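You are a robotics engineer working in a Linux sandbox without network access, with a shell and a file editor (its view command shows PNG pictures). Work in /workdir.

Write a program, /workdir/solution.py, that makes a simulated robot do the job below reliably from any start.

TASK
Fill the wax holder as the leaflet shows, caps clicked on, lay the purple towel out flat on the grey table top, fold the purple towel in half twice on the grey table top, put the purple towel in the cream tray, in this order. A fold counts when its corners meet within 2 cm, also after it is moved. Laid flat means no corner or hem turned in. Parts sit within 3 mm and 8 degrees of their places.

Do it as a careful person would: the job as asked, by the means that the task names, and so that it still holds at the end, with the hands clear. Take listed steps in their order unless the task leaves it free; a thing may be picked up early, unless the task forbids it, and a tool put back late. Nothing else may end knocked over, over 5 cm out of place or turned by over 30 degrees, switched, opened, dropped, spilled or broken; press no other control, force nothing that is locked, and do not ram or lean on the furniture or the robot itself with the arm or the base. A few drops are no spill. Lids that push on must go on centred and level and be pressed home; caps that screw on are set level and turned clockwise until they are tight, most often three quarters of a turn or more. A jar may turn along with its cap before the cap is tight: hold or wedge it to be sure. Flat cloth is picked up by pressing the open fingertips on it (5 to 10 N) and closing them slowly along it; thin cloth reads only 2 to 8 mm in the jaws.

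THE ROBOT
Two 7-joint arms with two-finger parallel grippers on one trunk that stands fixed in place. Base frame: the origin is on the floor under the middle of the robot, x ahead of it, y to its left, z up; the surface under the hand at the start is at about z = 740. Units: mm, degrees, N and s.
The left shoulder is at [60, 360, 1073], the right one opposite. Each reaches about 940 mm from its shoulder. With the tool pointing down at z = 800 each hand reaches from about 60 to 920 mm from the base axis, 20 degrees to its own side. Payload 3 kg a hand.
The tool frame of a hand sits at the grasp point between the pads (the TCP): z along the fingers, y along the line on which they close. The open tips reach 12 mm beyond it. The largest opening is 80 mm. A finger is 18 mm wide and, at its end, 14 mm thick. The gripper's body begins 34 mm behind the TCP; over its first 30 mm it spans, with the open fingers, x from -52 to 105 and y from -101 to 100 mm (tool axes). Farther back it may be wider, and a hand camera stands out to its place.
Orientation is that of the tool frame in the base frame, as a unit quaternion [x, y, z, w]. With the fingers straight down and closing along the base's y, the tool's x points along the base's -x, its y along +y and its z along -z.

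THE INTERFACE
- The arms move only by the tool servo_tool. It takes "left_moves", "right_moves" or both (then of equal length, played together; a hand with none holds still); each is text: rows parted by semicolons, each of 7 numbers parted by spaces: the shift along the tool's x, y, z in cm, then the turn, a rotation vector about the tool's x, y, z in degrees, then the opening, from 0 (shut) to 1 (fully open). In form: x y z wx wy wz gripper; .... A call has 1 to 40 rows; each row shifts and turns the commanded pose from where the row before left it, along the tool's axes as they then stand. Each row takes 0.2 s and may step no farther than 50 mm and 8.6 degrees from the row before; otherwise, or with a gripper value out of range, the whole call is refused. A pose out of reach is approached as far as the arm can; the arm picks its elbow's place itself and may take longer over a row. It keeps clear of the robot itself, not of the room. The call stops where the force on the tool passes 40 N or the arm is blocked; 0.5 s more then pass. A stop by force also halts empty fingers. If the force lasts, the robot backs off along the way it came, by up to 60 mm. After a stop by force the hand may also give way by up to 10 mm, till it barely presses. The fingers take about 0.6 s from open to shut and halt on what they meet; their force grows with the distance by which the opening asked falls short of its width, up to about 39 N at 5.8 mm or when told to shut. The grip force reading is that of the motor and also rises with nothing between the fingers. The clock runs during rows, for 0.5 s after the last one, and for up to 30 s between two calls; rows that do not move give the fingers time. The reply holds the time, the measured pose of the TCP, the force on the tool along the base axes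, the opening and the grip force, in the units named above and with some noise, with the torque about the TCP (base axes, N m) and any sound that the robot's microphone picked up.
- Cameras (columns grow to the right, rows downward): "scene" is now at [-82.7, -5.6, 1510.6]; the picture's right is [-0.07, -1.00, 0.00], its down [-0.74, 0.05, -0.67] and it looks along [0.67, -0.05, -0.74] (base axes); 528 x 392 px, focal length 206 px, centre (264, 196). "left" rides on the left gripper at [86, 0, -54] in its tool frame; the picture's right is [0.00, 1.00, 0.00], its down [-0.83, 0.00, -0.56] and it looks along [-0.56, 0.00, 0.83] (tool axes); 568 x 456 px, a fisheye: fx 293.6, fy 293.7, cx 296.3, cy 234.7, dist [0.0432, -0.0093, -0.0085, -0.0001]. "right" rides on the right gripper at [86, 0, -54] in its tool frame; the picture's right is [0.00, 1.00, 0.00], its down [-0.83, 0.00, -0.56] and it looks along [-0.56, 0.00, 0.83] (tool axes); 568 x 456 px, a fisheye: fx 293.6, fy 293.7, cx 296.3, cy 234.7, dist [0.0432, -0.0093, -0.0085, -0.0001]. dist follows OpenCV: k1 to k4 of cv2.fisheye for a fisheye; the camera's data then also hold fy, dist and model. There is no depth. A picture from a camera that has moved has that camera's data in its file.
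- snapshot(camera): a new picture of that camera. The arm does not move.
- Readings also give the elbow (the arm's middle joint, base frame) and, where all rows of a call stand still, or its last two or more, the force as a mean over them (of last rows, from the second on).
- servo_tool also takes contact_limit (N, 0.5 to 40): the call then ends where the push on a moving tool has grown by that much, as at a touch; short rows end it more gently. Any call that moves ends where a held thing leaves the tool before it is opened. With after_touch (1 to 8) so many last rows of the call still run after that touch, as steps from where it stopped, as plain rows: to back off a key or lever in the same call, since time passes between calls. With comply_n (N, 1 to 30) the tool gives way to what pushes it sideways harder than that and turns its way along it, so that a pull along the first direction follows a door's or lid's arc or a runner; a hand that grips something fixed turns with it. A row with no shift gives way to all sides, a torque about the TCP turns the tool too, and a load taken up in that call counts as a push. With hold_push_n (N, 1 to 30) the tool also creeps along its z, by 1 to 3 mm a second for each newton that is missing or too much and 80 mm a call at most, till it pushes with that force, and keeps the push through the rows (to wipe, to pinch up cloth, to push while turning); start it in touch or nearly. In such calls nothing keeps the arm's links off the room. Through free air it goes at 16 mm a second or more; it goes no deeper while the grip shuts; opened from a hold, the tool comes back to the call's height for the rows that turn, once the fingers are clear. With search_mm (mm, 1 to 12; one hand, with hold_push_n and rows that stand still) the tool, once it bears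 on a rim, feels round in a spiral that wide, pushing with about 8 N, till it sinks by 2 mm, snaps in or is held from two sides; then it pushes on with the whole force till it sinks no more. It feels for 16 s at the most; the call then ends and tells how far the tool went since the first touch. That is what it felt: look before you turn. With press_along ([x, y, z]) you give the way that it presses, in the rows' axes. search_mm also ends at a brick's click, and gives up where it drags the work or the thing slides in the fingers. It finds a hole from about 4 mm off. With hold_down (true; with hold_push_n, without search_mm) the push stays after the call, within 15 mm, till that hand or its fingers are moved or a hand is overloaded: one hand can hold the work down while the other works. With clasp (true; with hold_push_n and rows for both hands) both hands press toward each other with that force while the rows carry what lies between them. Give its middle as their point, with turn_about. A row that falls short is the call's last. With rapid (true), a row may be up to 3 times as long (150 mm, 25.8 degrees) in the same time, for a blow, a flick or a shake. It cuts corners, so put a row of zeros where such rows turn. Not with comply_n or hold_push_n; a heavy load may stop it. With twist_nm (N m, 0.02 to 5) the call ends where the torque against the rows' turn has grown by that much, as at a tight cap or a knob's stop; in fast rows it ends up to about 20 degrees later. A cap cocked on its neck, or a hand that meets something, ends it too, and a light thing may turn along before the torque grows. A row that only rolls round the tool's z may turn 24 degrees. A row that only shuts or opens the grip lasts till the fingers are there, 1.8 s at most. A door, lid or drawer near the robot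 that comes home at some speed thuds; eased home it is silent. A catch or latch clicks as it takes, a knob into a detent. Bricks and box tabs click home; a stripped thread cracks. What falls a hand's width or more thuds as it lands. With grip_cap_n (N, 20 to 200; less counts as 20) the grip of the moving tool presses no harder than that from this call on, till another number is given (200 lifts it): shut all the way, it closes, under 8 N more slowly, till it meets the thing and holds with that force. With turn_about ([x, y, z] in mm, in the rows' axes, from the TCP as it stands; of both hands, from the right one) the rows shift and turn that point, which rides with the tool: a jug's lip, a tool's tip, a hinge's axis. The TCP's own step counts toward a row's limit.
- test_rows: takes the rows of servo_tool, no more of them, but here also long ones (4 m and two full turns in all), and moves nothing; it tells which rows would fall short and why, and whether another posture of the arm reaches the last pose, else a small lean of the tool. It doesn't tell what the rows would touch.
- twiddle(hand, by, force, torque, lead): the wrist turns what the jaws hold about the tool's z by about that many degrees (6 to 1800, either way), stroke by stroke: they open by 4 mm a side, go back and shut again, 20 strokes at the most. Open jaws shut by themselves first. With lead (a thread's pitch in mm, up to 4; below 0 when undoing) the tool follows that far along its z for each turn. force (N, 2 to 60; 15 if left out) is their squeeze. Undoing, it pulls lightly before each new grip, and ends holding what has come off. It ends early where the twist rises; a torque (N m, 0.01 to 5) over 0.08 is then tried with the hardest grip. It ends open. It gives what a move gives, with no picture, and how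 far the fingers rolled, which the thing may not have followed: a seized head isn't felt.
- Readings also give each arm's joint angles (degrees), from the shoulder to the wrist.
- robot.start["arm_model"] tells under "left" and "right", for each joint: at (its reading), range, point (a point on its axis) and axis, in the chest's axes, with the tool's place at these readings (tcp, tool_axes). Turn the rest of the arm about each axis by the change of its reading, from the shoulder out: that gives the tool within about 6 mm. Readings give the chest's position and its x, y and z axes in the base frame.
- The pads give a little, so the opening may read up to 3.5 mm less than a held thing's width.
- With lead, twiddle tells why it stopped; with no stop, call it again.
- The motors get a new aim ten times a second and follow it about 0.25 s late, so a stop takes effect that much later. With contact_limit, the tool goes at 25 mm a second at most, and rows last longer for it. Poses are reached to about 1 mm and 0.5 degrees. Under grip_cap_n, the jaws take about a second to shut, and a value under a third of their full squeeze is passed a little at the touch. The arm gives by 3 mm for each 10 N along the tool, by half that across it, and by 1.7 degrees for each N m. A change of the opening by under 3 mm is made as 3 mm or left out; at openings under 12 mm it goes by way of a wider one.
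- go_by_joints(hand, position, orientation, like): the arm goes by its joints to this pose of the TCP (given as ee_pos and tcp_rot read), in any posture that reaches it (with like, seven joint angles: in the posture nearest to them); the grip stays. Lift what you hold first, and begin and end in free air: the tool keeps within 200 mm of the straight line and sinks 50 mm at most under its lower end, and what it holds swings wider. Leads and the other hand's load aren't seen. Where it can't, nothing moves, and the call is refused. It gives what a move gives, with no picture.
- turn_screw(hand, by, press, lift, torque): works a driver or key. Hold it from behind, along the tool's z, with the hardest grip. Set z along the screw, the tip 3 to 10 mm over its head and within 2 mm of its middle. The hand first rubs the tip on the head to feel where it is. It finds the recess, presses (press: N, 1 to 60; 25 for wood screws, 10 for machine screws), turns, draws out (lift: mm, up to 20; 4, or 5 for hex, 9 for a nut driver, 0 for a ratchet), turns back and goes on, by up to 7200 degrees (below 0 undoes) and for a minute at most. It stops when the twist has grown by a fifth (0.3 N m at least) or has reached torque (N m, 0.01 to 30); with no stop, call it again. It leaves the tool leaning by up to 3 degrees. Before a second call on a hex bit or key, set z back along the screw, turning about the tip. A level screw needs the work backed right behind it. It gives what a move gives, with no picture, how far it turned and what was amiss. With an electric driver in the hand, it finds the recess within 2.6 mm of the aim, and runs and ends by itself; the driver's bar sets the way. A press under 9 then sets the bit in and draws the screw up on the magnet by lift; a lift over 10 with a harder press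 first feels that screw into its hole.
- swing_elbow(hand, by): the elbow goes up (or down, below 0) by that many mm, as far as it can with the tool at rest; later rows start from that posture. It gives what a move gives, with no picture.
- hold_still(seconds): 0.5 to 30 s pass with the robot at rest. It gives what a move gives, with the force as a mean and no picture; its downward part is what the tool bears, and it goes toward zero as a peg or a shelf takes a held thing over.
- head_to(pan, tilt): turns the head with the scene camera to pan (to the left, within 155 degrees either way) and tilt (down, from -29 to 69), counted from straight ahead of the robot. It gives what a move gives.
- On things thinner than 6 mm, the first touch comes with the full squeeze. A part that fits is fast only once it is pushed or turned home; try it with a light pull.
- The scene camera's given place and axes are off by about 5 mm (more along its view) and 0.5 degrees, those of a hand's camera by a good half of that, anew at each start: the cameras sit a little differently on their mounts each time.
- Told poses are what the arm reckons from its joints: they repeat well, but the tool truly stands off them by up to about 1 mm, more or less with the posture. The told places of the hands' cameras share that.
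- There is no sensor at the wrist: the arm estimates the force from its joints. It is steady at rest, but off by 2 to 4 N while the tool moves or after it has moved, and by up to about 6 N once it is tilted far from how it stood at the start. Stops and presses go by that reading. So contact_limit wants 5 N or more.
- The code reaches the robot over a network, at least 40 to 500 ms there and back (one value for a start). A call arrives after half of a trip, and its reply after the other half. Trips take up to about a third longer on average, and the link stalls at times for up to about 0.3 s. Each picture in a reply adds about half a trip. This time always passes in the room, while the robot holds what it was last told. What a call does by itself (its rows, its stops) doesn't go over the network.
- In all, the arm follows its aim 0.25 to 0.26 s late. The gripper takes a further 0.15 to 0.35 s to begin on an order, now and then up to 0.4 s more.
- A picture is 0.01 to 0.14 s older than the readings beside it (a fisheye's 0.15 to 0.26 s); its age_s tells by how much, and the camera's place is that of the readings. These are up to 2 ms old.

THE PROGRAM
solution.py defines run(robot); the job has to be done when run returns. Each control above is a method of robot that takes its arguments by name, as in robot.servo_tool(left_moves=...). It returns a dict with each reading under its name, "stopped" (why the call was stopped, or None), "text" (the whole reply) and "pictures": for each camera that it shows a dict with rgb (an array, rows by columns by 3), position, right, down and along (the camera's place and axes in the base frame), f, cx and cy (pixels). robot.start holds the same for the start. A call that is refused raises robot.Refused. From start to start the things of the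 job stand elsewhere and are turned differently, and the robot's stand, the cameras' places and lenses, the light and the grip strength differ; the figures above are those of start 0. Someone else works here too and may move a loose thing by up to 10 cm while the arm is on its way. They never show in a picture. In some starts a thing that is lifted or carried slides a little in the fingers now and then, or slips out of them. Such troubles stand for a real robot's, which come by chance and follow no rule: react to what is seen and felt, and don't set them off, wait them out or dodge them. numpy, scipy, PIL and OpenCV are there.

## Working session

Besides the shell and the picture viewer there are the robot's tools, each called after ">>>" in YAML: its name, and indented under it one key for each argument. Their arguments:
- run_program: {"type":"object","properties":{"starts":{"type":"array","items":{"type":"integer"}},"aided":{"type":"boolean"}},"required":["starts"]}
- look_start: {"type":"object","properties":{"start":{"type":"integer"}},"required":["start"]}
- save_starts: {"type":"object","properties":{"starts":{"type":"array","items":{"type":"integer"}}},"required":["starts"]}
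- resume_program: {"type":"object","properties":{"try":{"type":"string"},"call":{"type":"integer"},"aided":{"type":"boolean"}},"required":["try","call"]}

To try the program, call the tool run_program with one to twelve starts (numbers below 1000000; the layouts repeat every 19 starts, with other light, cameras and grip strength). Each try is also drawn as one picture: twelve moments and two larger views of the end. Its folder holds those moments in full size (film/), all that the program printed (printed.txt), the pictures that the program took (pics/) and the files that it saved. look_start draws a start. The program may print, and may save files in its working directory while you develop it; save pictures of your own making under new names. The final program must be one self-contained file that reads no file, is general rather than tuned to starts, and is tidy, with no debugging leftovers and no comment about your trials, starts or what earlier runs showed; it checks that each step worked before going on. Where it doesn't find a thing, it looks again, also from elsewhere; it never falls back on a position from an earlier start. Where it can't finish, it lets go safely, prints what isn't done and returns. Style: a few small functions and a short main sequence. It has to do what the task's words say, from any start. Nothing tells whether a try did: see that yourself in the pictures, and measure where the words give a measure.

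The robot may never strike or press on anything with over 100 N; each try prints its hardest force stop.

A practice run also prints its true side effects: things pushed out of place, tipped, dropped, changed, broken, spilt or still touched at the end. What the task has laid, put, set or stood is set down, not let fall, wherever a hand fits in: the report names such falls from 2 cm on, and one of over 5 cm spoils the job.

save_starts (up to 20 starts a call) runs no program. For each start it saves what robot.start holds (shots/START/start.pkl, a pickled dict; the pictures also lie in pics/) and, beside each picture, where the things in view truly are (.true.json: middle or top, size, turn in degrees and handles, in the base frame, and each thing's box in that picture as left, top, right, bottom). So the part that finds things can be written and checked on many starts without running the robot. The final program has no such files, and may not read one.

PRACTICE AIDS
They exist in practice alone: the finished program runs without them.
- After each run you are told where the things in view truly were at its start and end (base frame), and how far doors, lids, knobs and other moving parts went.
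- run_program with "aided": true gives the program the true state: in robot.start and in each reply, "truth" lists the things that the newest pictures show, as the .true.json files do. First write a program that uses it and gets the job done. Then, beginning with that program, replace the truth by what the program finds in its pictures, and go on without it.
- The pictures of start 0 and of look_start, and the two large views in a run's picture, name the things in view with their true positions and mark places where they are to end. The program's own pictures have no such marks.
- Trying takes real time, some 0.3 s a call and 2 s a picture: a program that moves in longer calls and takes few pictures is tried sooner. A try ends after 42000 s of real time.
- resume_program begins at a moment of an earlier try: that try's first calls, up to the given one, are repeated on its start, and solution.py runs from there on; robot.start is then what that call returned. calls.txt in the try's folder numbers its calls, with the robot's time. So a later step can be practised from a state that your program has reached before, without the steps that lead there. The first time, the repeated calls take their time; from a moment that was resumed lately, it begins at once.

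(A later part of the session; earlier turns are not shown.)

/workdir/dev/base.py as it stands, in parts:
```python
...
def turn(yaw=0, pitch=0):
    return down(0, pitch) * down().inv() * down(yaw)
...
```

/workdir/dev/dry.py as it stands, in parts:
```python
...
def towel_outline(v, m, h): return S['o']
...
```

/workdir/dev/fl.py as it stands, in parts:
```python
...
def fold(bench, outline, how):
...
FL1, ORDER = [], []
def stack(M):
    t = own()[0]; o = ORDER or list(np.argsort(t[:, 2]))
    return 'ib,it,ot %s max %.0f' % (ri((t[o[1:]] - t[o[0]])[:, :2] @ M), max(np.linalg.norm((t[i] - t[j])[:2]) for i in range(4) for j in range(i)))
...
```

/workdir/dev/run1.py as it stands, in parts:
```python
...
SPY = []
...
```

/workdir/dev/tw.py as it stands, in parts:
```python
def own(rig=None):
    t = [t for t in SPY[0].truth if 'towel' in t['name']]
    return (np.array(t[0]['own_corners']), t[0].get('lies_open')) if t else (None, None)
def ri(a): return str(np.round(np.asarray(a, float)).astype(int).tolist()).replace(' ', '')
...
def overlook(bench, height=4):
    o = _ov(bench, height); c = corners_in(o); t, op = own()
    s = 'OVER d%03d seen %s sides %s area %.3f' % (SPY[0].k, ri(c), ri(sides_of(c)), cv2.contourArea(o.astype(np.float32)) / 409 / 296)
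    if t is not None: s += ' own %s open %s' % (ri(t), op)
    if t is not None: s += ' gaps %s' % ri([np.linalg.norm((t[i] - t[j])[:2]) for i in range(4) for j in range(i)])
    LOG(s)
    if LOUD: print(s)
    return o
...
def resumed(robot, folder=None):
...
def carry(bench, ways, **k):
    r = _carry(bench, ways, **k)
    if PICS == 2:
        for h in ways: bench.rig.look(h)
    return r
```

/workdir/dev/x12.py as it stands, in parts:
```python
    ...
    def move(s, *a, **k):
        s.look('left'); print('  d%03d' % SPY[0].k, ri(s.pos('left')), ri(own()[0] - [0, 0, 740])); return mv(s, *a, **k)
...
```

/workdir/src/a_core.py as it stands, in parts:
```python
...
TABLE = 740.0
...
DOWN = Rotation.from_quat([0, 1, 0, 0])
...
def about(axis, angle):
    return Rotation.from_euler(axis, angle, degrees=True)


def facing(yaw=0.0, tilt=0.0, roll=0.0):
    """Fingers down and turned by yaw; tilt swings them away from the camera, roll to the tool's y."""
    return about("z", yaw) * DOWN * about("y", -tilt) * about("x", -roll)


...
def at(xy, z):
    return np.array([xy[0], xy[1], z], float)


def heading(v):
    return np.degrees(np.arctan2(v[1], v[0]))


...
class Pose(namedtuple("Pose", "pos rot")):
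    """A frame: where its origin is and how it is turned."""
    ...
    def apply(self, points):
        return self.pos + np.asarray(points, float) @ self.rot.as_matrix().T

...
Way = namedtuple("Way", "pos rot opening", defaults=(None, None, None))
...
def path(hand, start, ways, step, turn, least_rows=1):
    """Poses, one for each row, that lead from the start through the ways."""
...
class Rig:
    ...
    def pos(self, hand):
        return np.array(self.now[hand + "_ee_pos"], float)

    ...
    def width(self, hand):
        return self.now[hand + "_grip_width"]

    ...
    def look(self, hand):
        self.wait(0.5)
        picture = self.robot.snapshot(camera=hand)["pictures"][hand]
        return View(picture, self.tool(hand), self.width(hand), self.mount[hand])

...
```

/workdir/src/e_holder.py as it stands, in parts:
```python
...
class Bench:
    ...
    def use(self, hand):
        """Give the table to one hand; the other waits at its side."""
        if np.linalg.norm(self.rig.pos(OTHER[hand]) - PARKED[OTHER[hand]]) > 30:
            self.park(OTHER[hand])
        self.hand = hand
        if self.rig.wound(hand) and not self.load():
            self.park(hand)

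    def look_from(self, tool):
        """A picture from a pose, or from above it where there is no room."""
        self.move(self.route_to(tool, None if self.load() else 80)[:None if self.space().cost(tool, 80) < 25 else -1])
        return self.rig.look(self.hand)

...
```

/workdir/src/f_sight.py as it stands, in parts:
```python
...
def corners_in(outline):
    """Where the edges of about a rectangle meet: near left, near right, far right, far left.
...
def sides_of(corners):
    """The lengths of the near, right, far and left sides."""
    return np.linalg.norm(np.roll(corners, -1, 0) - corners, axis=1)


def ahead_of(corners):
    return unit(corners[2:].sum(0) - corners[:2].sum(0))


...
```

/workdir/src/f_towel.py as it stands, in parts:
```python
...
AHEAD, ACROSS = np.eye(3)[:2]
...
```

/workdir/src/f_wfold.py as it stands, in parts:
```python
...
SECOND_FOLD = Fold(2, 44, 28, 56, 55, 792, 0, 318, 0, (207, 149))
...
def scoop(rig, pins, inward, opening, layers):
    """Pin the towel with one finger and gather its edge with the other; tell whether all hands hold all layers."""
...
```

```bash
cd /workdir && cat src/f_sight.py src/f_towel.py
```

```text
# ---------------------------------------------------------------- seeing the towel

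TOWEL_LENGTH, TOWEL_WIDTH = 409.0, 296.0
Tip = namedtuple("Tip", "doubt index point outward")


def towel_outline(views, middle, height):
    """The towel's outline at a height above the table, counter-clockwise, a point for each millimetre."""
    grid = middle + 1.5 * np.stack(np.mgrid[-260:260, -260:260], -1)
    cloth = np.full(grid.shape[:2], 2.0)
    for view in views:
        pixels, seen = view.level_plane(grid, height)
        cloth = np.where(seen, np.minimum(cloth, sample(view.likeness("purple"), pixels)), cloth)
    points = largest_patch(ndimage.binary_closing((cloth > 0.5) & (cloth < 2), iterations=2), grid)
    if len(points) < 100:
        raise Surprise("the towel is not in view")
    points = ndimage.gaussian_filter1d(points, 1.2, axis=0, mode="wrap")
    points = points[::int(np.sign(cv2.contourArea(points.astype(np.float32), oriented=True)))]
    run = np.r_[0, np.cumsum(np.linalg.norm(np.diff(points, axis=0), axis=1))]
    return np.stack([np.interp(np.arange(run[-1] + 1), run, column) for column in points.T], 1)


def tip_at(outline, index):
    """Judge a point of an outline as a corner of the towel: two straight hems that meet about square."""
    hems = [np.take(outline, index + way * np.arange(6, 40), 0, mode="wrap") - outline[index] for way in (1, -1)]
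    doubt, runs = 0, []
    for hem in hems:
        run = unit(hem[17:].mean(0) - hem[:17].mean(0))
        aside = hem @ [run[1], -run[0]]
        doubt, runs = doubt + 4 * aside.std() + 2 * abs(aside.mean()), runs + [run]
    angle = (heading(runs[1]) - heading(runs[0])) % 360
    return Tip(doubt + max(0.6 * (angle - 90), 0.2 * (85 - angle), 0), index, outline[index], -unit(runs[0] + runs[1]))


def tips_of(outline):
    """The places where an outline may show a corner of the towel."""
    tips = [tip_at(outline, index) for index in range(len(outline))]
    doubts = np.array([tip.doubt for tip in tips])
    return [tips[i] for i in np.flatnonzero(doubts == ndimage.minimum_filter1d(doubts, 51, mode="wrap")) if doubts[i] < 50]


def bulk_at(views, tip):
    """How much the cloth at a tip stands up from the table, as a fold does and a corner doesn't."""
    inward = [about("z", turn).apply(at(-tip.outward, 0))[:2] for turn in (-20, 0, 20)]
    spots = np.concatenate([tip.point + depth * np.array(inward) for depth in range(8, 33, 6)])
    high, low = ([view.project(np.insert(spots, 2, TABLE + height, axis=1)) for view in views] for height in (35, 5))
    filled = np.min([sample(view.likeness("purple"), pixels) for view, pixels in zip(views, high)], axis=0)
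    shades = [np.log(sample(view.soft, pixels).sum(1) + 1) for view, pixels in zip(views, low)]
    return filled.mean() + 1.5 * (shades[0] - shades[-1]).std()


def corners_in(outline):
    """Where the edges of about a rectangle meet: near left, near right, far right, far left.

    The edges are read a little way from the corners, which may be bent up.
    """
    turn, corners = about("z", wrap(cv2.minAreaRect(outline.astype(np.float32))[2], 90)).as_matrix()[:2, :2], []
    for signs in ([-1, 1], [-1, -1], [1, -1], [1, 1]):
        points = outline @ turn * signs
        tip = points[points.sum(1).argmax()]
        on_edge = (tip - points < 20) & (abs(tip - points - 38) < 14)[:, ::-1]
        corner = [np.median([tip[axis], *points[on_edge[:, axis], axis]]) for axis in (0, 1)]
        corners.append(turn @ np.multiply(corner, signs))
    return np.array(corners)


def sides_of(corners):
    """The lengths of the near, right, far and left sides."""
    return np.linalg.norm(np.roll(corners, -1, 0) - corners, axis=1)


def ahead_of(corners):
    return unit(corners[2:].sum(0) - corners[:2].sum(0))


def doubt_at(outline, point):
    return tip_at(outline, np.linalg.norm(outline - point, axis=1).argmin()).doubt


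def area_of(outline):
    """The share of the whole towel that an outline takes in."""
    return cv2.contourArea(outline.astype(np.float32)) / TOWEL_LENGTH / TOWEL_WIDTH


def lies_flat(outline):
    """Whether an outline is that of the whole towel, long side ahead, with no corner or hem turned in."""
    corners = corners_in(outline)
    return (area_of(outline) > 0.975 and max(doubt_at(outline, corner) for corner in corners) < 25
            and np.allclose(sides_of(corners), [TOWEL_WIDTH - 2, TOWEL_LENGTH + 3] * 2, atol=17))


# ---------------------------------------------------------------- handling the towel

AHEAD, ACROSS = np.eye(3)[:2]
PINCH_LEVEL = TABLE + 15
# The course that lays the hanging towel toward the robot: how far ahead of the near hem's place, and how high.
COURSE = [(440, 1180), (440, 1155), (300, 1050), (185, 950), (97, 850), (60, 795), (40, 768)]
Corner = namedtuple("Corner", "hand tip hem")


def leaning(hand, pos, rot, most=55):
    """A pose of the tool, leant ahead or back as little as lets the arm reach it with ease."""
    poses = [(abs(angle), Pose(pos, about("y", angle) * rot)) for angle in sorted(range(-most, most + 1, 5), key=abs)]
    return min(poses, key=lambda pose: 1.5 * pose[0] + strain(hand, pose[1]))[1]


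def lane_of(bench):
    """The right and left bounds of the free stretch of table between the tray and the holder."""
    return bench.tray.apply(TRAY.skin)[:, 1].max(), bench.holder.apply(HOLDER.skin)[:, 1].min()


def leaflet_foot(bench, y):
    """How far ahead the towel can lie at a place in the lane."""
    ends = bench.leaflet.apply(LEAFLET.solids[0].corners[[2, 1]])
    return np.interp([y - TOWEL_WIDTH / 2, y + TOWEL_WIDTH / 2], ends[:, 1], ends[:, 0]).min()


def far_limit(bench, y):
    """How far ahead the upright hands can work at a place in the lane."""
    return min(745, leaflet_foot(bench, y) - 105)


def towel_place(bench):
    """Where the middle of the flat towel's near hem is to lie, for the hands to work on it most easily."""
    right, left = lane_of(bench)
    spaces, options = [bench.space(hand=hand) for hand in SIDE], []
    for y in np.arange(right + 155, max(left - 150, right + 160), 8):
        x, far = min(max(bench.corner[0] + 20, 300), leaflet_foot(bench, y) - TOWEL_LENGTH - 3), far_limit(bench, y)
        costs = [space.cost(Pose(np.array([ahead, y + side * 125, z]), facing(-90 * side)), 50)
                 for space, side in zip(spaces, SIDE.values())
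                 for ahead, z in ((x + 15, 760), (x + 60, 795), (x + 100, 850), (far - 90, 850), (far - 35, 772))]
        options.append((np.minimum(costs, 200).sum() + abs(y) / 5 + max(0, right + 195 - y), x, y))
    return np.array(min(options)[1:])


def carry(bench, ways, **limits):
    """Move hands that hold the towel."""
    arrived = bench.rig.move(ways, **{"step": 18, **limits})
    if not all(bench.rig.holds(hand) for hand in ways):
        raise Surprise("the towel slipped out")
    return arrived


def look_down(bench):
    """The views of both hands from above the towel."""
    rig, above = bench.rig, at(np.clip(bench.towel, [400, -330], [720, 250]), 1000)

    def hover():
        rig.move({hand: [Way(at(rig.pos(hand), max(rig.pos(hand)[2], 950))),
                         Way(*leaning(hand, above + 110 * side * ACROSS, facing(-90 * side, -10)), 80)]
                  for hand, side in SIDE.items()})

    hover()
    for hand in SIDE:
        if rig.wound(hand, 70):
            bench.park(hand)
            hover()
    return [rig.look(hand) for hand in SIDE]


def overlook(bench, height=4):
    """Find the towel's outline at a height above the table."""
    for _ in range(3):
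        middle, bench.views = bench.towel, look_down(bench)
        outline = towel_outline(bench.views, middle, height)
        bench.towel = (outline.min(0) + outline.max(0)) / 2
        if np.linalg.norm(bench.towel - middle) < 70:
            break
    return outline


def release(bench, hands, opening, onward=np.zeros(3)):
    """Open the jaws, the trailing finger at rest, and leave upward, brushing the hem onward."""
    rig = bench.rig
    stops = np.add([(0, 0), (0, 0), (0, 0), (0, 12), (40, 20), (40, 85)], [opening / 2, 0])
    rig.move({hand: [Way(*leaning(hand, rig.pos(hand) + by * onward + lift * UP, rig.rot(hand), 20 * (lift > 0)), opening)
                     for by, lift in stops] for hand in hands}, step=20)


def slide(bench, starts, ways):
    """Press on the cloth with the open fingertips and slide it over the table."""
    rig, hands = bench.rig, list(starts)
    if rig.move({hand: [Way(*start.raised(130), 80), Way(*start.raised(20))] for hand, start in starts.items()}):
        rig.move({hand: [Way(*start)] for hand, start in starts.items()}, step=5, contact_limit=6)
        rig.stay(hands, rows=4, hold_push_n=4)
        rig.move({hand: [Way(at(way.pos, rig.pos(hand)[2]), way.rot) for way in ways[hand]] for hand in hands},
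                 step=12, turn=6, hold_push_n=4)
        release(bench, hands, 80)


def pinch(bench, tools, opening, push, least=0, outward=None):
    """Press the open fingertips on the cloth and shut them along it; tell whether all hands hold enough of it.

    Where a finger comes to stand on a heap, the hand leans till the outward one is down on the table.
    """
    rig, hands = bench.rig, list(tools)
    if not rig.move({hand: [Way(*tool.raised(70), opening), Way(*tool.raised(30))] for hand, tool in tools.items()}):
        return False
    rig.move({hand: [Way(*tool)] for hand, tool in tools.items()}, step=5, contact_limit=10)
    rig.stay(hands, rows=4, hold_push_n=push)
    for hand, tool in tools.items():
        heap = min(18, rig.pos(hand)[2] - tool.pos[2])
        if outward is not None and heap > 3:
            lean = np.degrees((heap + 2) / opening) * np.sign(tool.rot.apply(ACROSS)[:2] @ outward)
            rig.move({hand: [Way(rig.pos(hand) - 0.3 * heap * UP, tool.rot * about("x", lean))]}, turn=4)
            rig.stay([hand], rows=4, hold_push_n=push)
    rig.stay(hands, 0, hold_push_n=push)
    rig.move({hand: [Way(tool.pos + 22 * UP)] for hand, tool in tools.items()}, step=10)
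    rig.stay(hands, 0)
    if all(rig.holds(hand) and rig.width(hand) > least for hand in hands):
        return True
    release(bench, hands, opening)


def corner_pinch(tip, turn, tilt):
    """The pose of the tool at a corner, turned from its bisector toward one of the hems."""
    inward = heading(tip.outward) + 180
    return Pose(at(tip.point, PINCH_LEVEL) + about("z", inward + turn / 4).apply([29, 0, 0]), facing(inward + turn, tilt))


def corner_pinches(bench, hand, tip, hem):
    """Turns and tilts with which a hand can take a corner, the best first; hem is 1 or -1 for the hem to close across."""
    space, options = bench.space(hand=hand), []
    for turn, tilt in product((-60, -45, -30, 30, 45, 60), range(-30, 41, 10)):
        cost = space.cost(corner_pinch(tip, turn, tilt).raised(4), 60)
        options.append((cost + abs(tilt) + 2 * min(abs(turn + 45 * hem), 50), turn, tilt))
    return ranked(options)


def choose_corners(bench, outline, tried):
    """The likeliest two corners of a short hem, the far one first; failing that, one corner to draw the towel out by.

    What was tried before on a towel that lay much the same way counts for less.
    """
    options, corners = [], {hand: [] for hand in SIDE}
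    for tip in tips_of(outline):
        doubt = tip.doubt + 16 * bulk_at(bench.views, tip) + 30 * (tip.point[0] < bench.corner[0])
        for hand, hem in product(SIDE, (1, -1)):
            for cost, _, _ in corner_pinches(bench, hand, tip, hem)[:1]:
                corners[hand].append((doubt + cost / 12, Corner(hand, tip, hem)))
                options.append((doubt + cost / 12 + 65, [Corner(hand, tip, hem)]))
    for (one, left), (other, right) in product(*corners.values()):
        length, span = left.hem * (right.tip.index - left.tip.index) % len(outline), left.tip.point - right.tip.point
        if left.hem != right.hem and np.linalg.norm(span) > 170 and span[1] > -0.2 * abs(span[0]):
            misfit = max((length - 295) / 5, (275 - length) / 8, 0)
            options.append((one + other + misfit + 4 * right.hem, [left, right][::1 if span[0] > 0 else -1]))

    def mark(chosen):
        return np.r_[np.mean([corner.tip.point for corner in chosen], axis=0), 100 * len(chosen), 1000 * area_of(outline)]

    options = [(cost + 30 * sum(np.allclose(mark(chosen), old, atol=40) for old in tried), chosen) for cost, chosen in options]
    if not options:
        raise Surprise("the towel can't be reached")
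    tried.append(mark(ranked(options)[0][1]))
    return ranked(options)[0][1]


def approach(rig, hand, tool):
    return [Way(at(rig.pos(hand), 915)), Way(at(tool.pos, 915), tool.rot, 52), Way(at(tool.pos, 840)), Way(*tool)]


def clear_pinch(bench, hand, tip, hem, among):
    """The first of the best pinches at a corner that the arm reaches, with room to spare beside the other arm."""
    rig = bench.rig
    spare = 25 * rig.holds(OTHER[hand]) * SIDE[OTHER[hand]] * ACROSS
    for _, *grip in corner_pinches(bench, hand, tip, hem)[:among]:
        tool = corner_pinch(tip, *grip)
        if rig.can(hand, approach(rig, hand, Pose(tool.pos + spare, tool.rot))):
            return grip


def take_corner(bench, hand, tip, hem):
    """Pinch a corner, with a fresh close look before each try."""
    rig = bench.rig
    for opening in (52, 58, 46):
        grip = clear_pinch(bench, hand, tip, hem, 15)
        if grip is None or not rig.move({hand: approach(rig, hand, corner_pinch(tip, *grip))[:-1]}):
            break
        tips = tips_of(towel_outline([rig.look(hand)], tip.point, 6))
        again = min(tips, key=lambda one: one.doubt + np.linalg.norm(one.point - tip.point) / 2, default=None)
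        if again is None or np.linalg.norm(again.point - tip.point) > 55:
            break
        tip, swing = again, wrap(heading(again.outward) - heading(tip.outward))
        tool = corner_pinch(tip, grip[0] - swing + np.clip(swing, -15, 15), grip[1])
        if pinch(bench, {hand: tool}, opening, 7, outward=tip.outward):
            return
    raise Surprise("the towel's corner can't be taken")


def make_room(bench, corner):
    """Swing and lean the hand that holds one corner aside, as far as the other hand needs for the next."""
    hand, pivot = OTHER[corner.hand], at(corner.tip.point, 805)
    needed = corner_pinch(corner.tip, *corner_pinches(bench, *corner)[0][1:])
    hem, space = 0.95 * (at(bench.rig.pos(hand), 805) - pivot), bench.space(hand=hand)
    for swing in (0, 15, 30, 50, 75):
        swung, options = about("z", np.clip(wrap(90 * SIDE[hand] - heading(hem)), -swing, swing)).apply(hem), []
        for twist, lean in product((-25, 0, 25), (0, 12, 24)):
            aside = leaning(hand, pivot + swung, about("x", -lean * SIDE[hand]) * facing(heading(-swung) + twist), 20)
            room = min(gap(BODY, needed.raised(by).inv().apply(aside.apply(HAND.skin))) for by in (0, 80, 160))
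            options.append((space.cost(aside, 20) + abs(lean - min(swing, 24)) / 2 + 3 * max(0, 45 - room), aside))
        for cost, aside in ranked(options)[:1]:
            if cost < 60 + swing and carry(bench, {hand: [Way(*aside)]}) and clear_pinch(bench, *corner, 3):
                return


def take_corners(bench, corners):
    bench.park(OTHER[corners[0].hand])
    take_corner(bench, *corners[0])
    for corner in corners[1:]:
        make_room(bench, corner)
        take_corner(bench, *corner)


def draw_nearer(bench, outline):
    """Slide a spread towel whose best corners lie too far ahead toward the robot; tell whether that was needed."""
    corners = corners_in(outline)
    near_flaw, _, far_flaw, _ = abs(sides_of(corners) - TOWEL_WIDTH) + [
        doubt_at(outline, corners[i]) + doubt_at(outline, corners[i - 3]) for i in range(4)]
    y = corners[2:, 1].mean()
    by = corners[2:, 0].max() - far_limit(bench, y) - 35
    if by < 15 or far_flaw > min(45, near_flaw - 15) or area_of(outline) < 0.6:
        return False
    starts = {hand: Pose(np.array([far_limit(bench, y) - 5, y + 85 * side, PINCH_LEVEL]), facing(-90 * side))
              for hand, side in SIDE.items()}
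    slide(bench, starts, {hand: [Way(start.pos - by * AHEAD)] for hand, start in starts.items()})
    return True


def abreast(hands, x, y, z, span):
    """Ways that hold the towel's corners side by side, with the jaws across the hem, as far ahead as they reach."""
    ways = {hand: Way(*leaning(hand, np.array([x, y + SIDE[hand] * span / 2, z]), facing(-90 * SIDE[hand])))
            for hand in hands}
    if x > 700 and max(strain(hand, way) for hand, way in ways.items()) > 28:
        return abreast(hands, x - 10, y, z, span)
    return ways


def in_step(stops):
    """Each hand's ways, from a list of stops for the hands together."""
    return {hand: [stop[hand] for stop in stops] for hand in stops[0]}


def hang(bench, hands):
    """Lift the held corners till the towel hangs, and stretch the hem between them; return the hands' span."""
    rig, y, span = bench.rig, bench.place[1], 190 * (len(hands) - 1)
    x = np.clip(bench.place[0] + 200, 500, 620)
    lifted, ends = {hand: Way(at(rig.pos(hand), 900), rig.rot(hand)) for hand in hands}, abreast(hands, x, y, 1180, span)
    half = {hand: path(hand, lifted[hand], [ends[hand]], np.inf, np.inf, 2)[0] for hand in hands}
    middle = np.mean([way.pos for way in half.values()], axis=0)
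    half = {hand: Way(middle + max(span / 2, np.linalg.norm(way.pos - middle)) * unit(way.pos - middle), way.rot)
            for hand, way in half.items()}
    close = np.linalg.norm(lifted[hands[0]].pos - lifted[hands[-1]].pos) < span - 20
    if carry(bench, in_step([lifted, half]), **{"contact_limit": 15} if close else {}) and carry(bench, in_step([ends])) and span:
        carry(bench, in_step([abreast(hands, x, y, 1180, 290)]), step=2, contact_limit=5)
        span = rig.pos("left")[1] - rig.pos("right")[1] - 6
    return span


def lay_down(bench):
    """Lay what the hands hold of the towel at its place, drawing it toward the robot."""
    for _ in SIDE:
        hands = [hand for hand in SIDE if bench.rig.holds(hand)]
        if not hands:
            return
        x, y = bench.place
        with looking_again():
            if len(hands) == 1:
                bench.park(OTHER[hands[0]])
            span = hang(bench, hands)
            stops = [abreast(hands, min(x + ahead, 945 if span else 860), y, z, span) for ahead, z in COURSE]
            if not (carry(bench, in_step(stops), step=15) or carry(bench, in_step(stops[-3:]))):
                carry(bench, {hand: [Way(at(bench.rig.pos(hand), 790))] for hand in hands})
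            release(bench, hands, 26, -AHEAD)
            bench.towel = np.array([x + TOWEL_LENGTH / 2, y])


def lay_flat(bench):
    """Lay the towel out, again if need be, till it is flat; return its outline."""
    tried = []
    for _ in range(22):
        with looking_again():
            outline = overlook(bench)
            if lies_flat(outline):
                return outline
            if draw_nearer(bench, outline):
                outline = overlook(bench)
            take_corners(bench, choose_corners(bench, outline, tried))
        lay_down(bench)
    raise Failed("the towel does not lie flat")
```

```bash
cd /workdir && cat dev/b.sh; echo ------; cat dev/x14.py; echo ------; cat dev/x5.py; echo ------; cat dev/tw.py; echo -----; cat dev/fl.py
```

```text
cd /workdir; cat src/a_core.py src/b_things.py src/c_vision.py src/d_plan.py src/e_*.py src/f_*.py src/g_*.py dev/hook.py dev/truthy.py dev/run1.py "$@" 2>/dev/null > solution.py; python3 -c "import solution"
------
def zs(tag, bench, hand='right'):
    v = bench.look_from(Pose(at(bench.towel + [60, 0], 980), facing(0, -20))); o = towel_outline([v], bench.towel, 20); c = corners_in(o); a = ahead_of(c)
    t = own()[0]; print(tag, stack(np.array([a, [-a[1], a[0]]]).T), 'z', ri(t[ORDER, 2] - 740), ri(sides_of(c)), ri(c.mean(0)), ri(heading(a)), 'd%03d' % SPY[0].k); return o
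def transfer(bench, outline, bite=66):
    rig, c = bench.rig, corners_in(outline); turn = about('z', heading(ahead_of(c))); edge = at(c[1:3].mean(0), TABLE)
    rig.move({'right': [Way(edge + turn.apply([0, 30, 155]), turn * DOWN, 80)]})
    c = corners_in(towel_outline([rig.look('right')], bench.towel, 15)); edge = at(c[1:3].mean(0), TABLE)
    ok = scoop(rig, {'right': Pose(edge + turn.apply([8, bite, 0]), turn * DOWN)}, turn.apply(ACROSS), bite + 10, 4); rig.look('right'); print(' w', rig.width('right'))
    start = rig.pos('right'); home = np.array([580, -50, 0])
    carry(bench, {'right': [Way(at(start + i * ACROSS, z)) for i, z in ((5, 805), (60, 905), (120, 960))]}); rig.look('right')
    carry(bench, {'right': [Way(at(home + i * ACROSS, z), DOWN) for i, z in ((170, 960), (170, 905), (110, 850), (50, 805), (0, 785))]}); rig.look('right')
    lay_hem(bench, ['right'], -ACROSS); bench.towel = np.array([575, 0.])
def run(robot):
    bench = resumed(robot); rig = bench.rig; bench.towel = (rig.pos('left') + rig.pos('right'))[:2] / 2
    try:
        outline = fold(bench, overlook(bench, 10), SECOND_FOLD); bench.use('right'); outline = zs('F2', bench)
        for _ in range(3):
            transfer(bench, outline); outline = zs('moved', bench)
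    except Surprise as e: print(repr(e))
------
def dump(bench, name='state.pkl'):
    tp = lambda p: None if p is None else (p.pos, p.rot.as_quat())
    pickle.dump((bench.corner, tp(bench.holder), tp(bench.leaflet), tp(bench.tray), bench.rig.mount, SPY[0].n, SPY[0].k, bench.cloth), open(name, 'wb'))
def stage(name):
    f = globals()[name]
    def g(bench, *a):
        r = f(bench, *a); s = '== %s ok call %d t%.0f' % (name, SPY[0].n, bench.rig.now['time']); print(s); LOG(s); dump(bench); return r
    globals()[name] = g
for n in ('fill_holder', 'lay_flat', 'spin'): stage(n)
_run = run
def run(robot):
    SPY.append(Spy(robot)); _run(SPY[0])
    t, op = own()
    if t is not None: print('END own', ri(t), 'gaps', ri([np.linalg.norm((t[i] - t[j])[:2]) for i in range(4) for j in range(i)]))
------
def own(rig=None):
    t = [t for t in SPY[0].truth if 'towel' in t['name']]
    return (np.array(t[0]['own_corners']), t[0].get('lies_open')) if t else (None, None)
def ri(a): return str(np.round(np.asarray(a, float)).astype(int).tolist()).replace(' ', '')
_ov = overlook
def overlook(bench, height=4):
    o = _ov(bench, height); c = corners_in(o); t, op = own()
    s = 'OVER d%03d seen %s sides %s area %.3f' % (SPY[0].k, ri(c), ri(sides_of(c)), cv2.contourArea(o.astype(np.float32)) / 409 / 296)
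    if t is not None: s += ' own %s open %s' % (ri(t), op)
    if t is not None: s += ' gaps %s' % ri([np.linalg.norm((t[i] - t[j])[:2]) for i in range(4) for j in range(i)])
    LOG(s)
    if LOUD: print(s)
    return o
_hp = hem_poses
def hem_poses(corners, *a):
    t, op = own(); s = '  hem %s own %s' % (ri(corners), None if t is None else ri(t)); LOG(s); return _hp(corners, *a)
trace('choose_corners', lambda a, r: [(h, '%.0f' % t.doubt, ri(t.point), ri(heading(t.outward)), m) for h, t, m in r])
trace('lies_flat', lambda a, r: r)
for n in ('pinch', 'hang', 'take_corners', 'towel_place', 'draw_nearer'): trace(n, lambda a, r: r)
def resumed(robot, folder=None):
    import glob
    folder = folder or sorted(glob.glob('../*_start%d/state.pkl' % start_no()))[0].split('/')[1]
    SPY.append(Spy(robot)); rig = Rig(SPY[0]); bench = Bench(rig)
    st = pickle.load(open('../%s/state.pkl' % folder, 'rb'))
    P = lambda p: None if p is None else Pose(p[0], Rotation.from_quat(p[1]))
    bench.corner = np.array([st[0], 600.]) if np.ndim(st[0]) == 0 else st[0]
    bench.holder, bench.leaflet, bench.tray = map(P, st[1:4]); rig.mount.update(st[4])
    for p in bench.parts: p.placed = p.snapped = True
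    bench.towel = np.array([bench.corner[0] + 190, bench.tray.pos[1] + 340])
    bench.place = towel_place(bench)
    return bench

_rel = release
def release(bench, hands, *a):
    if PICS:
        for h in hands: bench.rig.look(h)
    rig = bench.rig; LOG('REL d%03d %s' % (SPY[0].k, [(ri(rig.pos(h)), rig.width(h)) for h in hands]))
    _rel(bench, hands, *a)
PICS = False

LOUD = False
_carry = carry
def carry(bench, ways, **k):
    r = _carry(bench, ways, **k)
    if PICS == 2:
        for h in ways: bench.rig.look(h)
    return r
-----
FL = {}
_so = swing_over
def swing_over(bench, starts, far, how, shares):
    rig = bench.rig
    if shares[0][0] < 0.2: FL['start'] = {h: rig.pos(h) for h in SIDE}; FL['w'] = [rig.width(h) for h in SIDE]
    else: FL['seen'] = far.copy(); FL['mid'] = own()[0]
    _so(bench, starts, far, how, shares)
    FL['end'] = {h: rig.pos(h) for h in SIDE}
_fold = fold
def fold(bench, outline, how):
    FL.clear(); FL['pre'] = own()[0]
    try: return _fold(bench, outline, how)
    finally:
        t = own()[0]
        if t is not None and FL.get('mid') is not None:
            pre, mid = FL['pre'], FL['mid']; s = 'F%d w%s' % (how.layers, FL['w'])
            if how.layers == 1:
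                far = sorted(np.argsort(-pre[:, 0])[:2], key=lambda i: -pre[i, 1]); near = sorted(np.argsort(pre[:, 0])[:2], key=lambda i: -pre[i, 1])
                FL1[:] = near
                side = unit((mid[far[0]] - mid[far[1]])[:2]); M = np.array([[side[1], -side[0]], side]).T
                for k, h in enumerate(SIDE):
                    f = mid[far[k], :2]
                    s += ' | %s L%.0f seen%s end%s moved%s err%s' % (h[0], ((f - FL['start'][h][:2]) @ M)[0], ri((FL['seen'][k] - f) @ M), ri((FL['end'][h][:2] - f) @ M), ri((t[far[k], :2] - f) @ M), ri((t[near[k]] - t[far[k]])[:2] @ M))
            else:
                far = np.argsort(-pre[:, 0])[:2]; near = np.argsort(pre[:, 0])[:2]
                ob, ib = sorted(far, key=lambda i: pre[i, 2]); ot, it = sorted(near, key=lambda i: pre[i, 2]); ORDER[:] = [ob, ib, it, ot]
                side = unit(FL['seen'][0] - FL['seen'][1]); M = np.array([[side[1], -side[0]], side]).T; f = mid[ob, :2]
                s += ' pre far%s near%s | L%.0f seen%s mid%s end%s moved%s | %s' % (ri((pre[ib] - pre[ob])[:2] @ M), ri((pre[it] - pre[ot])[:2] @ M), ((f - FL['start']['left'][:2]) @ M)[0], ri((FL['seen'][0] - f) @ M), ri((mid[ib, :2] - f) @ M), ri((FL['end']['left'][:2] - f) @ M), ri((t[ob, :2] - f) @ M), stack(M))
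            print(s); LOG(s)
FL1, ORDER = [], []
def stack(M):
    t = own()[0]; o = ORDER or list(np.argsort(t[:, 2]))
    return 'ib,it,ot %s max %.0f' % (ri((t[o[1:]] - t[o[0]])[:, :2] @ M), max(np.linalg.norm((t[i] - t[j])[:2]) for i in range(4) for j in range(i)))
_pit = put_in_tray
def put_in_tray(bench, outline):
    try: return _pit(bench, outline)
    finally:
        if own()[0] is not None:
            s = 'TRAY ' + stack(TRAYM(bench)); print(s); LOG(s)
def TRAYM(bench):
    x = bench.tray.rot.apply([1, 0, 0])[:2] * (1 if bench.tray.pos[0] > 520 else -1); return np.array([[-x[1], x[0]], -x]).T

_sc = gather
def gather(bench, outline):
    r = _sc(bench, outline); bench.rig.look('right'); c = corners_in(outline); a = ahead_of(c)
    s = 'SCOOP %s w %.1f z %.1f %s' % (r, bench.rig.width('right'), bench.rig.pos('right')[2], '' if own()[0] is None else stack(np.array([a, [-a[1], a[0]]]).T)); print(s); LOG(s)
    return r
_if = is_folded
def is_folded(outline, how):
    r = _if(outline, how); s = ' is_folded %s %s %.3f' % (r, ri(sides_of(corners_in(outline))), area_of(outline)); r or print(s); LOG(s); return r
```

```bash
cd /workdir && ls dev; cat runs/087*/printed.txt; ls runs/087*/pics | tail -30; cat dev/hook.py | head -60
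```

```text
a.png
att.py
b.png
b.sh
base.py
cl.py
cyc.py
data.py
drop.py
dry.py
e1.py
e10.py
e11.py
e12.py
e13.py
e14.py
e15.py
e16.py
e17.py
e18.py
e2.py
e3.py
e4.py
e5.py
e6.py
e7.py
e8.py
e9.py
ed.py
fallen.py
fl.py
geo.py
hook.py
layouts.py
m1.py
m2.py
m3.py
m4.py
m5.py
main1.py
main2.py
ov.sh
own.py
p1.py
p2.py
p3.py
run1.py
sc0.png
sc10.png
sheet.py
show.py
sq.py
t.sh
tips.py
tr.py
truthy.py
tw.py
v1.py
v2.py
v3.py
x1.py
x10.py
x11.py
x12.py
x13.py
x14.py
x2.py
x3.py
x4.py
x5.py
x6.py
x7.py
x8.py
x9.py
zoom.py
F2 w[6.5, 14.3] pre far[11,0] near[10,5] | L252 seen[10,2] mid[9,-2] end[-39,-27] moved[0,0] | ib,it,ot [[9,-2],[10,4],[-10,-6]] max 22
F2 ib,it,ot [[9,-3],[10,3],[-10,-5]] max 22 z [3,8,14,21] [199,149,204,152] [614,7] 4 d009
 w 13.5
moved ib,it,ot [[12,9],[6,19],[-7,17]] max 20 z [3,8,12,21] [205,139,204,149] [572,-13] 3 d014
 w 13.0
moved ib,it,ot [[15,7],[10,15],[-4,17]] max 21 z [3,7,12,21] [207,138,207,149] [572,-10] 1 d019
 w 12.7
moved ib,it,ot [[15,3],[8,14],[-7,16]] max 26 z [3,8,12,21] [206,139,209,150] [570,-14] 1 d024
614_right.json
614_right.png
621_right.json
621_right.png
624_right.json
624_right.png
627_right.json
627_right.png
632_right.json
632_right.png
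635_right.json
635_right.png
643_right.json
643_right.png
646_right.json
646_right.png
649_right.json
649_right.png
654_right.json
654_right.png
657_right.json
657_right.png
664_right.json
664_right.png
667_right.json
667_right.png
671_right.json
671_right.png
676_right.json
676_right.png


# ================================================================ dev hooks
import os, time, pickle
VERB = False
def run_no(): return int(os.getcwd().split('/')[-1].split('_')[0])
def start_no(): return int(os.getcwd().split('start')[-1].split('_')[0])
def r1(v): return str(np.round(np.asarray(v, float), 1).tolist()).replace(' ', '')
TRUTH = {}
class Spy:
    def __init__(s, robot): s.r = robot; s.start = robot.start; s.Refused = robot.Refused; s.n = 0; s.k = 0; s.note(robot.start); s.log = open('log.txt', 'w')
    def note(s, r):
        seen = {}; s.truth = r.get('truth') or []
        for t in r.get('truth', []) or []: seen.setdefault(t['name'], []).append(t)
        TRUTH.update(seen); s.seen = seen
    def __getattr__(s, name):
        f = getattr(s.r, name)
        def call(**kw):
            r = f(**kw); s.n += 1
            if name == 'snapshot': s.note(r)
            known = ('time', 'left_', 'right_', 'chest', 'head pan', 'left joints', 'right joints', 'stops so far')
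            e = [l for l in r['text'].split('\n') if not l.startswith(known)]
            line = '%d %s %s' % (s.n, name, {k: v for k, v in kw.items() if not k.endswith('moves')})
            for h in ('left', 'right'):
                if h + '_moves' in kw and h + '_ee_pos' in r:
                    line += ' | %s n%d %s F%s w%s/%s j%s' % (h[0], kw[h + '_moves'].count(';') + 1, r1(r[h + '_ee_pos']), r1(r[h + '_contact_force']), r[h + '_grip_width'], r[h + '_gripper_force'], str(np.round(r[h + '_joint angles']).astype(int).tolist()).replace(' ', ''))
            line += ' t%s %s' % (r.get('time'), e if name != 'snapshot' else '')
            s.log.write(line + '\n'); s.log.flush()
            if VERB: print(line)
            return r
        return call
def say(rig, *a):
    print(*a); rig.robot.log.write('   # ' + ' '.join(map(str, a)) + '\n')
```

```bash
cd /workdir && grep -l "tray" dev/e*.py dev/x*.py; for f in dev/e13.py dev/e14.py dev/e15.py dev/e16.py dev/e17.py dev/e18.py; do echo "## $f"; head -c 700 $f; done; python3 - <<'E'
from PIL import Image
ims=[Image.open('/workdir/runs/%s/pics/%d_right.png'%(__import__('glob').glob('/workdir/runs/087*')[0].split('/')[-1],k)) for k in (610,621,624,627,632,654) if __import__('os').path.exists(__import__('glob').glob('/workdir/runs/087*')[0]+'/pics/%d_right.png'%k)]
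W=Image.new('RGB',(568*3,456*2))
for i,m in enumerate(ims): W.paste(m,(568*(i%3),456*(i//3)))
W.save('dev/a.png')
E
```

```text
dev/x3.py
dev/x4.py
dev/x5.py
dev/x9.py
## dev/e13.py
def run(robot):
    b = Bot(robot)
    b.go(left=[([470, 220, 950], down(-50, 10), 1)], right=[([590, -50, 1000], down(0, -20), 1)])
    fold(b, 36, 0, 14, 48, 120, (35, 35), -13, 110, 770, 0, 7, z0=754)
    spin(b, (580, -50), 101)
    fold(b, 28, 6, 18, 52, 40, (34, 34), 0, 85, 788, -15)
## dev/e14.py
def run(robot):
    b = Bot(robot)
    (carry_corner if run_no() % 2 else carry_edge)(b, (565, -385))
## dev/e15.py
def run(robot):
    b = Bot(robot)
    # right camera looks along +y at the left hand
    R = Rot.from_euler('x', 56, degrees=True) * down(-90)
    R = Rot.from_euler('x', 56, degrees=True) * down(90)
    print(R.apply([-0.56, 0, 0.83]))
    b.go(left=[([560, 120, 1000], down(0), 1)], right=[([560, -90, 1080], R)])
    b.snap('right')
    b.go(left=[([560, 120, 1000], down(-90), 1)]); b.snap('right')
    b.go(left=[([560, 120, 1000], down(-90), .6)]); still(b, ['left'], .6, .6, 3); b.snap('right')
    b.go(left=[([560, 120, 1000], down(-90), .3)]); still(b, ['left'], .3, .3, 3); b.snap('right')
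    b.go(left=[([560, 120, 1000], down(-180), 1)]); b.snap('right')
    b.go(left=[([560, 300, 100## dev/e16.py
def run(robot):
    rig = Rig(Spy(robot)); L = 'left'
    r = robot.test_rows(left_moves=rig.rows(L, [Way(np.array([920., 232, 757]), facing(0, 0), 80)])); print(r)
    r = robot.test_rows(left_moves=rig.rows(L, rig.path(L, [Way(np.array([920., 232, 857]), facing(-180, -35), 80), Way(np.array([920., 232, 757]))], 200, 45))); print(r)
    r = robot.test_rows(left_moves=rig.rows(L, rig.path(L, [Way(np.array([302., 458, 900]), facing(0, 0), 80), Way(np.array([302., 458, 820]))], 200, 45))); print(r)
    def T(n, i=0): return TRUTH[n][i]
    def look(p):
        rig.move({L: [Way(at(p, 960), facing(0, -20), 80)]}); rig.robot.snapshot(camera=L)
    look((600, 300))
    H = T('wooden holder'); RH ## dev/e17.py
L = 'left'
def tool(rig): return Pose(rig.pos(L), rig.rot(L))
def travel(rig, to, opening, obstacles, load=None):
    here = tool(rig)
    boxes = np.concatenate([BODY, fingers(max(opening, rig.opening[L]))] + ([load] if load is not None else []))
    path = [here] + [Pose(w.pos, w.rot) for w in rig.path(L, [Way(*to)], 25, 12)]
    for z in np.arange(max(here.pos[2], to.pos[2]), 1150, 15):
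        if all(gap(boxes, Pose(at(p.pos, z), p.rot).inv().apply(obstacles)) > 14 for p in path): break
    return rig.move({L: [Way(at(here.pos, z)), Way(at(to.pos, z), to.rot, opening), Way(to.pos)]})
def words(rig):
    known = ('time', 'left_', 'right_', 'chest', 'head pan', 'left joints', 'right joints## dev/e18.py
L = 'left'
import re
def run(robot):
    rig = Rig(robot)
    rig.move({'right': [Way(np.array([500., -480, 1060]))], L: [Way(np.array([520., 330, 950]))]})
    out = unit([1, -0.2, 0])
    for D in (235, 260, 285, 310):
        print('D', D)
        for tilt in (-30, -20, -10, 0, 10, 20, 30):
            s = ''
            for yaw in range(-210, 121, 30):
                R = facing(yaw, tilt); p = SHOULDER[L] + D * out
                ways = [Way(at(p + 150 * out, 920), R), Way(at(p, 920)), Way(at(p, 805))]
                path = rig.path(L, ways, 45, 25)
                t = robot.test_rows(left_moves=rig.rows(L, path))['text']
                if 'fall short' not in t: s += '  ok '
        
```

View /workdir/dev/a.png

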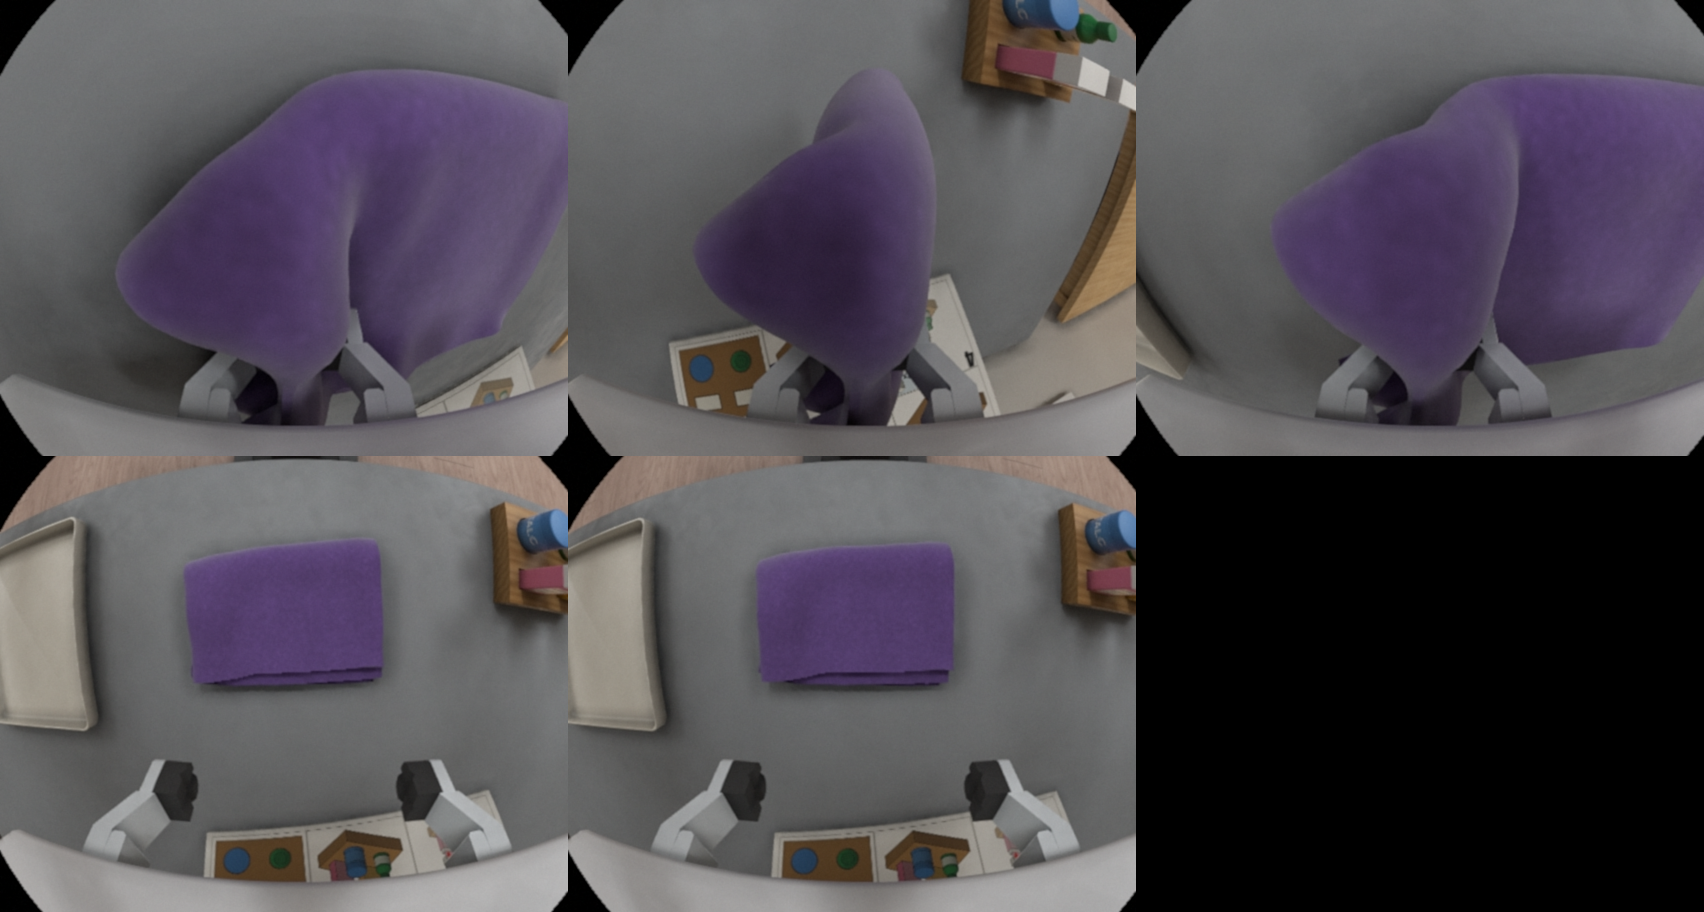

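```bash
cd /workdir && grep -n "def carry_edge" -A22 dev/*.py | head -60; cat > dev/x15.py <<'E'
def zs(tag, bench, hand='right'):
    v = bench.look_from(Pose(at(bench.towel + [60, 0], 980), facing(0, -20))); o = towel_outline([v], bench.towel, 20); c = corners_in(o); a = ahead_of(c)
    t = own()[0]; print(tag, stack(np.array([a, [-a[1], a[0]]]).T), 'z', ri(t[ORDER, 2] - 740), ri(sides_of(c)), ri(c.mean(0)), ri(heading(a)), 'call', SPY[0].n); return o
def transfer(bench, outline, roll, z_end, bite=66):
    rig, c = bench.rig, corners_in(outline); turn = about('z', heading(ahead_of(c))); edge = at(c[1:3].mean(0), TABLE)
    rig.move({'right': [Way(edge + turn.apply([0, 30, 155]), turn * DOWN, 80)]})
    c = corners_in(towel_outline([rig.look('right')], bench.towel, 15)); edge = at(c[1:3].mean(0), TABLE)
    ok = scoop(rig, {'right': Pose(edge + turn.apply([8, bite, 0]), turn * DOWN)}, turn.apply(ACROSS), bite + 10, 4); print(' w', rig.width('right'))
    def st(tag):
        rig.look('right')
        if own()[0] is not None: t = own()[0]; print('  ', tag, ri(t[ORDER] - t[ORDER[0]]), ri(t[ORDER[0]] - rig.pos('right')))
    st('gripped')
    start = rig.pos('right'); home = np.array([580, -50, 0])
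    carry(bench, {'right': [Way(at(start + i * ACROSS, z)) for i, z in ((5, 805), (60, 905), (120, 960))]}); st('hung')
    carry(bench, {'right': [Way(at(home + i * ACROSS, z), facing(0, 0, roll * s)) for i, z, s in ((170, 960, 0), (170, 905, 0), (110, 860, 0.7), (50, z_end + 15, 1), (0, z_end, 1))]}); st('laid')
    tool = rig.tool('right')
    rig.move({'right': [Way(tool.apply([0, 0, -b]), opening=o) for o, b in ((30, 0), (45, 0), (60, 0), (60, 0), (60, 0), (60, 70))]}, step=12)
    bench.towel = np.array([575, 0.])
def run(robot):
    bench = resumed(robot); rig = bench.rig; bench.towel = (rig.pos('left') + rig.pos('right'))[:2] / 2
    try:
        outline = fold(bench, overlook(bench, 10), SECOND_FOLD); bench.use('right'); outline = zs('F2', bench)
        for _ in range(2):
            transfer(bench, outline, 45, 815); outline = zs('moved', bench)
    except Surprise as e: print(repr(e))
E
sh dev/b.sh dev/tw.py dev/fl.py dev/x15.py
```

```text
dev/cl.py:92:def carry_edge(b, tray, T=8, D=16, W=64, along=45):
dev/cl.py-93-    c = rep(b, 'before', 'right')
dev/cl.py-94-    m = c.mean(0)
dev/cl.py-95-    p = m + [-along, -D, 0]
dev/cl.py-96-    R = down(0) * Rot.from_euler('x', T, degrees=True)
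dev/cl.py-97-    assert R.apply([0, 0, 1])[1] < 0
dev/cl.py-98-    b.go(left=[([450, 280, 950], down(-50, 10))], right=[([p[0], p[1], 900], R)])
dev/cl.py-99-    scoop(b, {'right': (p, R)}, W, T, 10, 753)
dev/cl.py-100-    rep(b, 'scooped'); b.snap('right')
dev/cl.py-101-    d = unit([0, -1, 0]); p[2] = 0
dev/cl.py-102-    b.go(right=[(p + 5 * d + [0, 0, 800], R), (p + 50 * d + [0, 0, 900], R), (p + 110 * d + [0, 0, 990], R)], step=20)
dev/cl.py-103-    rep(b, 'hanging'); b.snap('scene')
dev/cl.py-104-    R = down(90); d = unit([1, 0, 0])
dev/cl.py-105-    e = np.array([tray[0] - 75, tray[1] + 74 - along, 0])
dev/cl.py-106-    b.go(right=[(e + 140 * d + [0, 0, 990], R)], step=25, turn=6)
dev/cl.py-107-    rep(b, 'over'); b.snap('scene')
dev/cl.py-108-    b.go(right=[(e + 140 * d + [0, 0, 940], R), (e + 90 * d + [0, 0, 890], R), (e + 35 * d + [0, 0, 825], R), (e + [0, 0, 775], R)], step=15)
dev/cl.py-109-    rep(b, 'down'); b.snap('right')
dev/cl.py-110-    still(b, ['right'], 0, 0.6, 1)
dev/cl.py-111-    b.go(right=[(e + [-10, 0, 850], R), ([*tray, 930], down(0, -20), 1)], step=20)
dev/cl.py-112-    rep(b, 'end', 'right')
```

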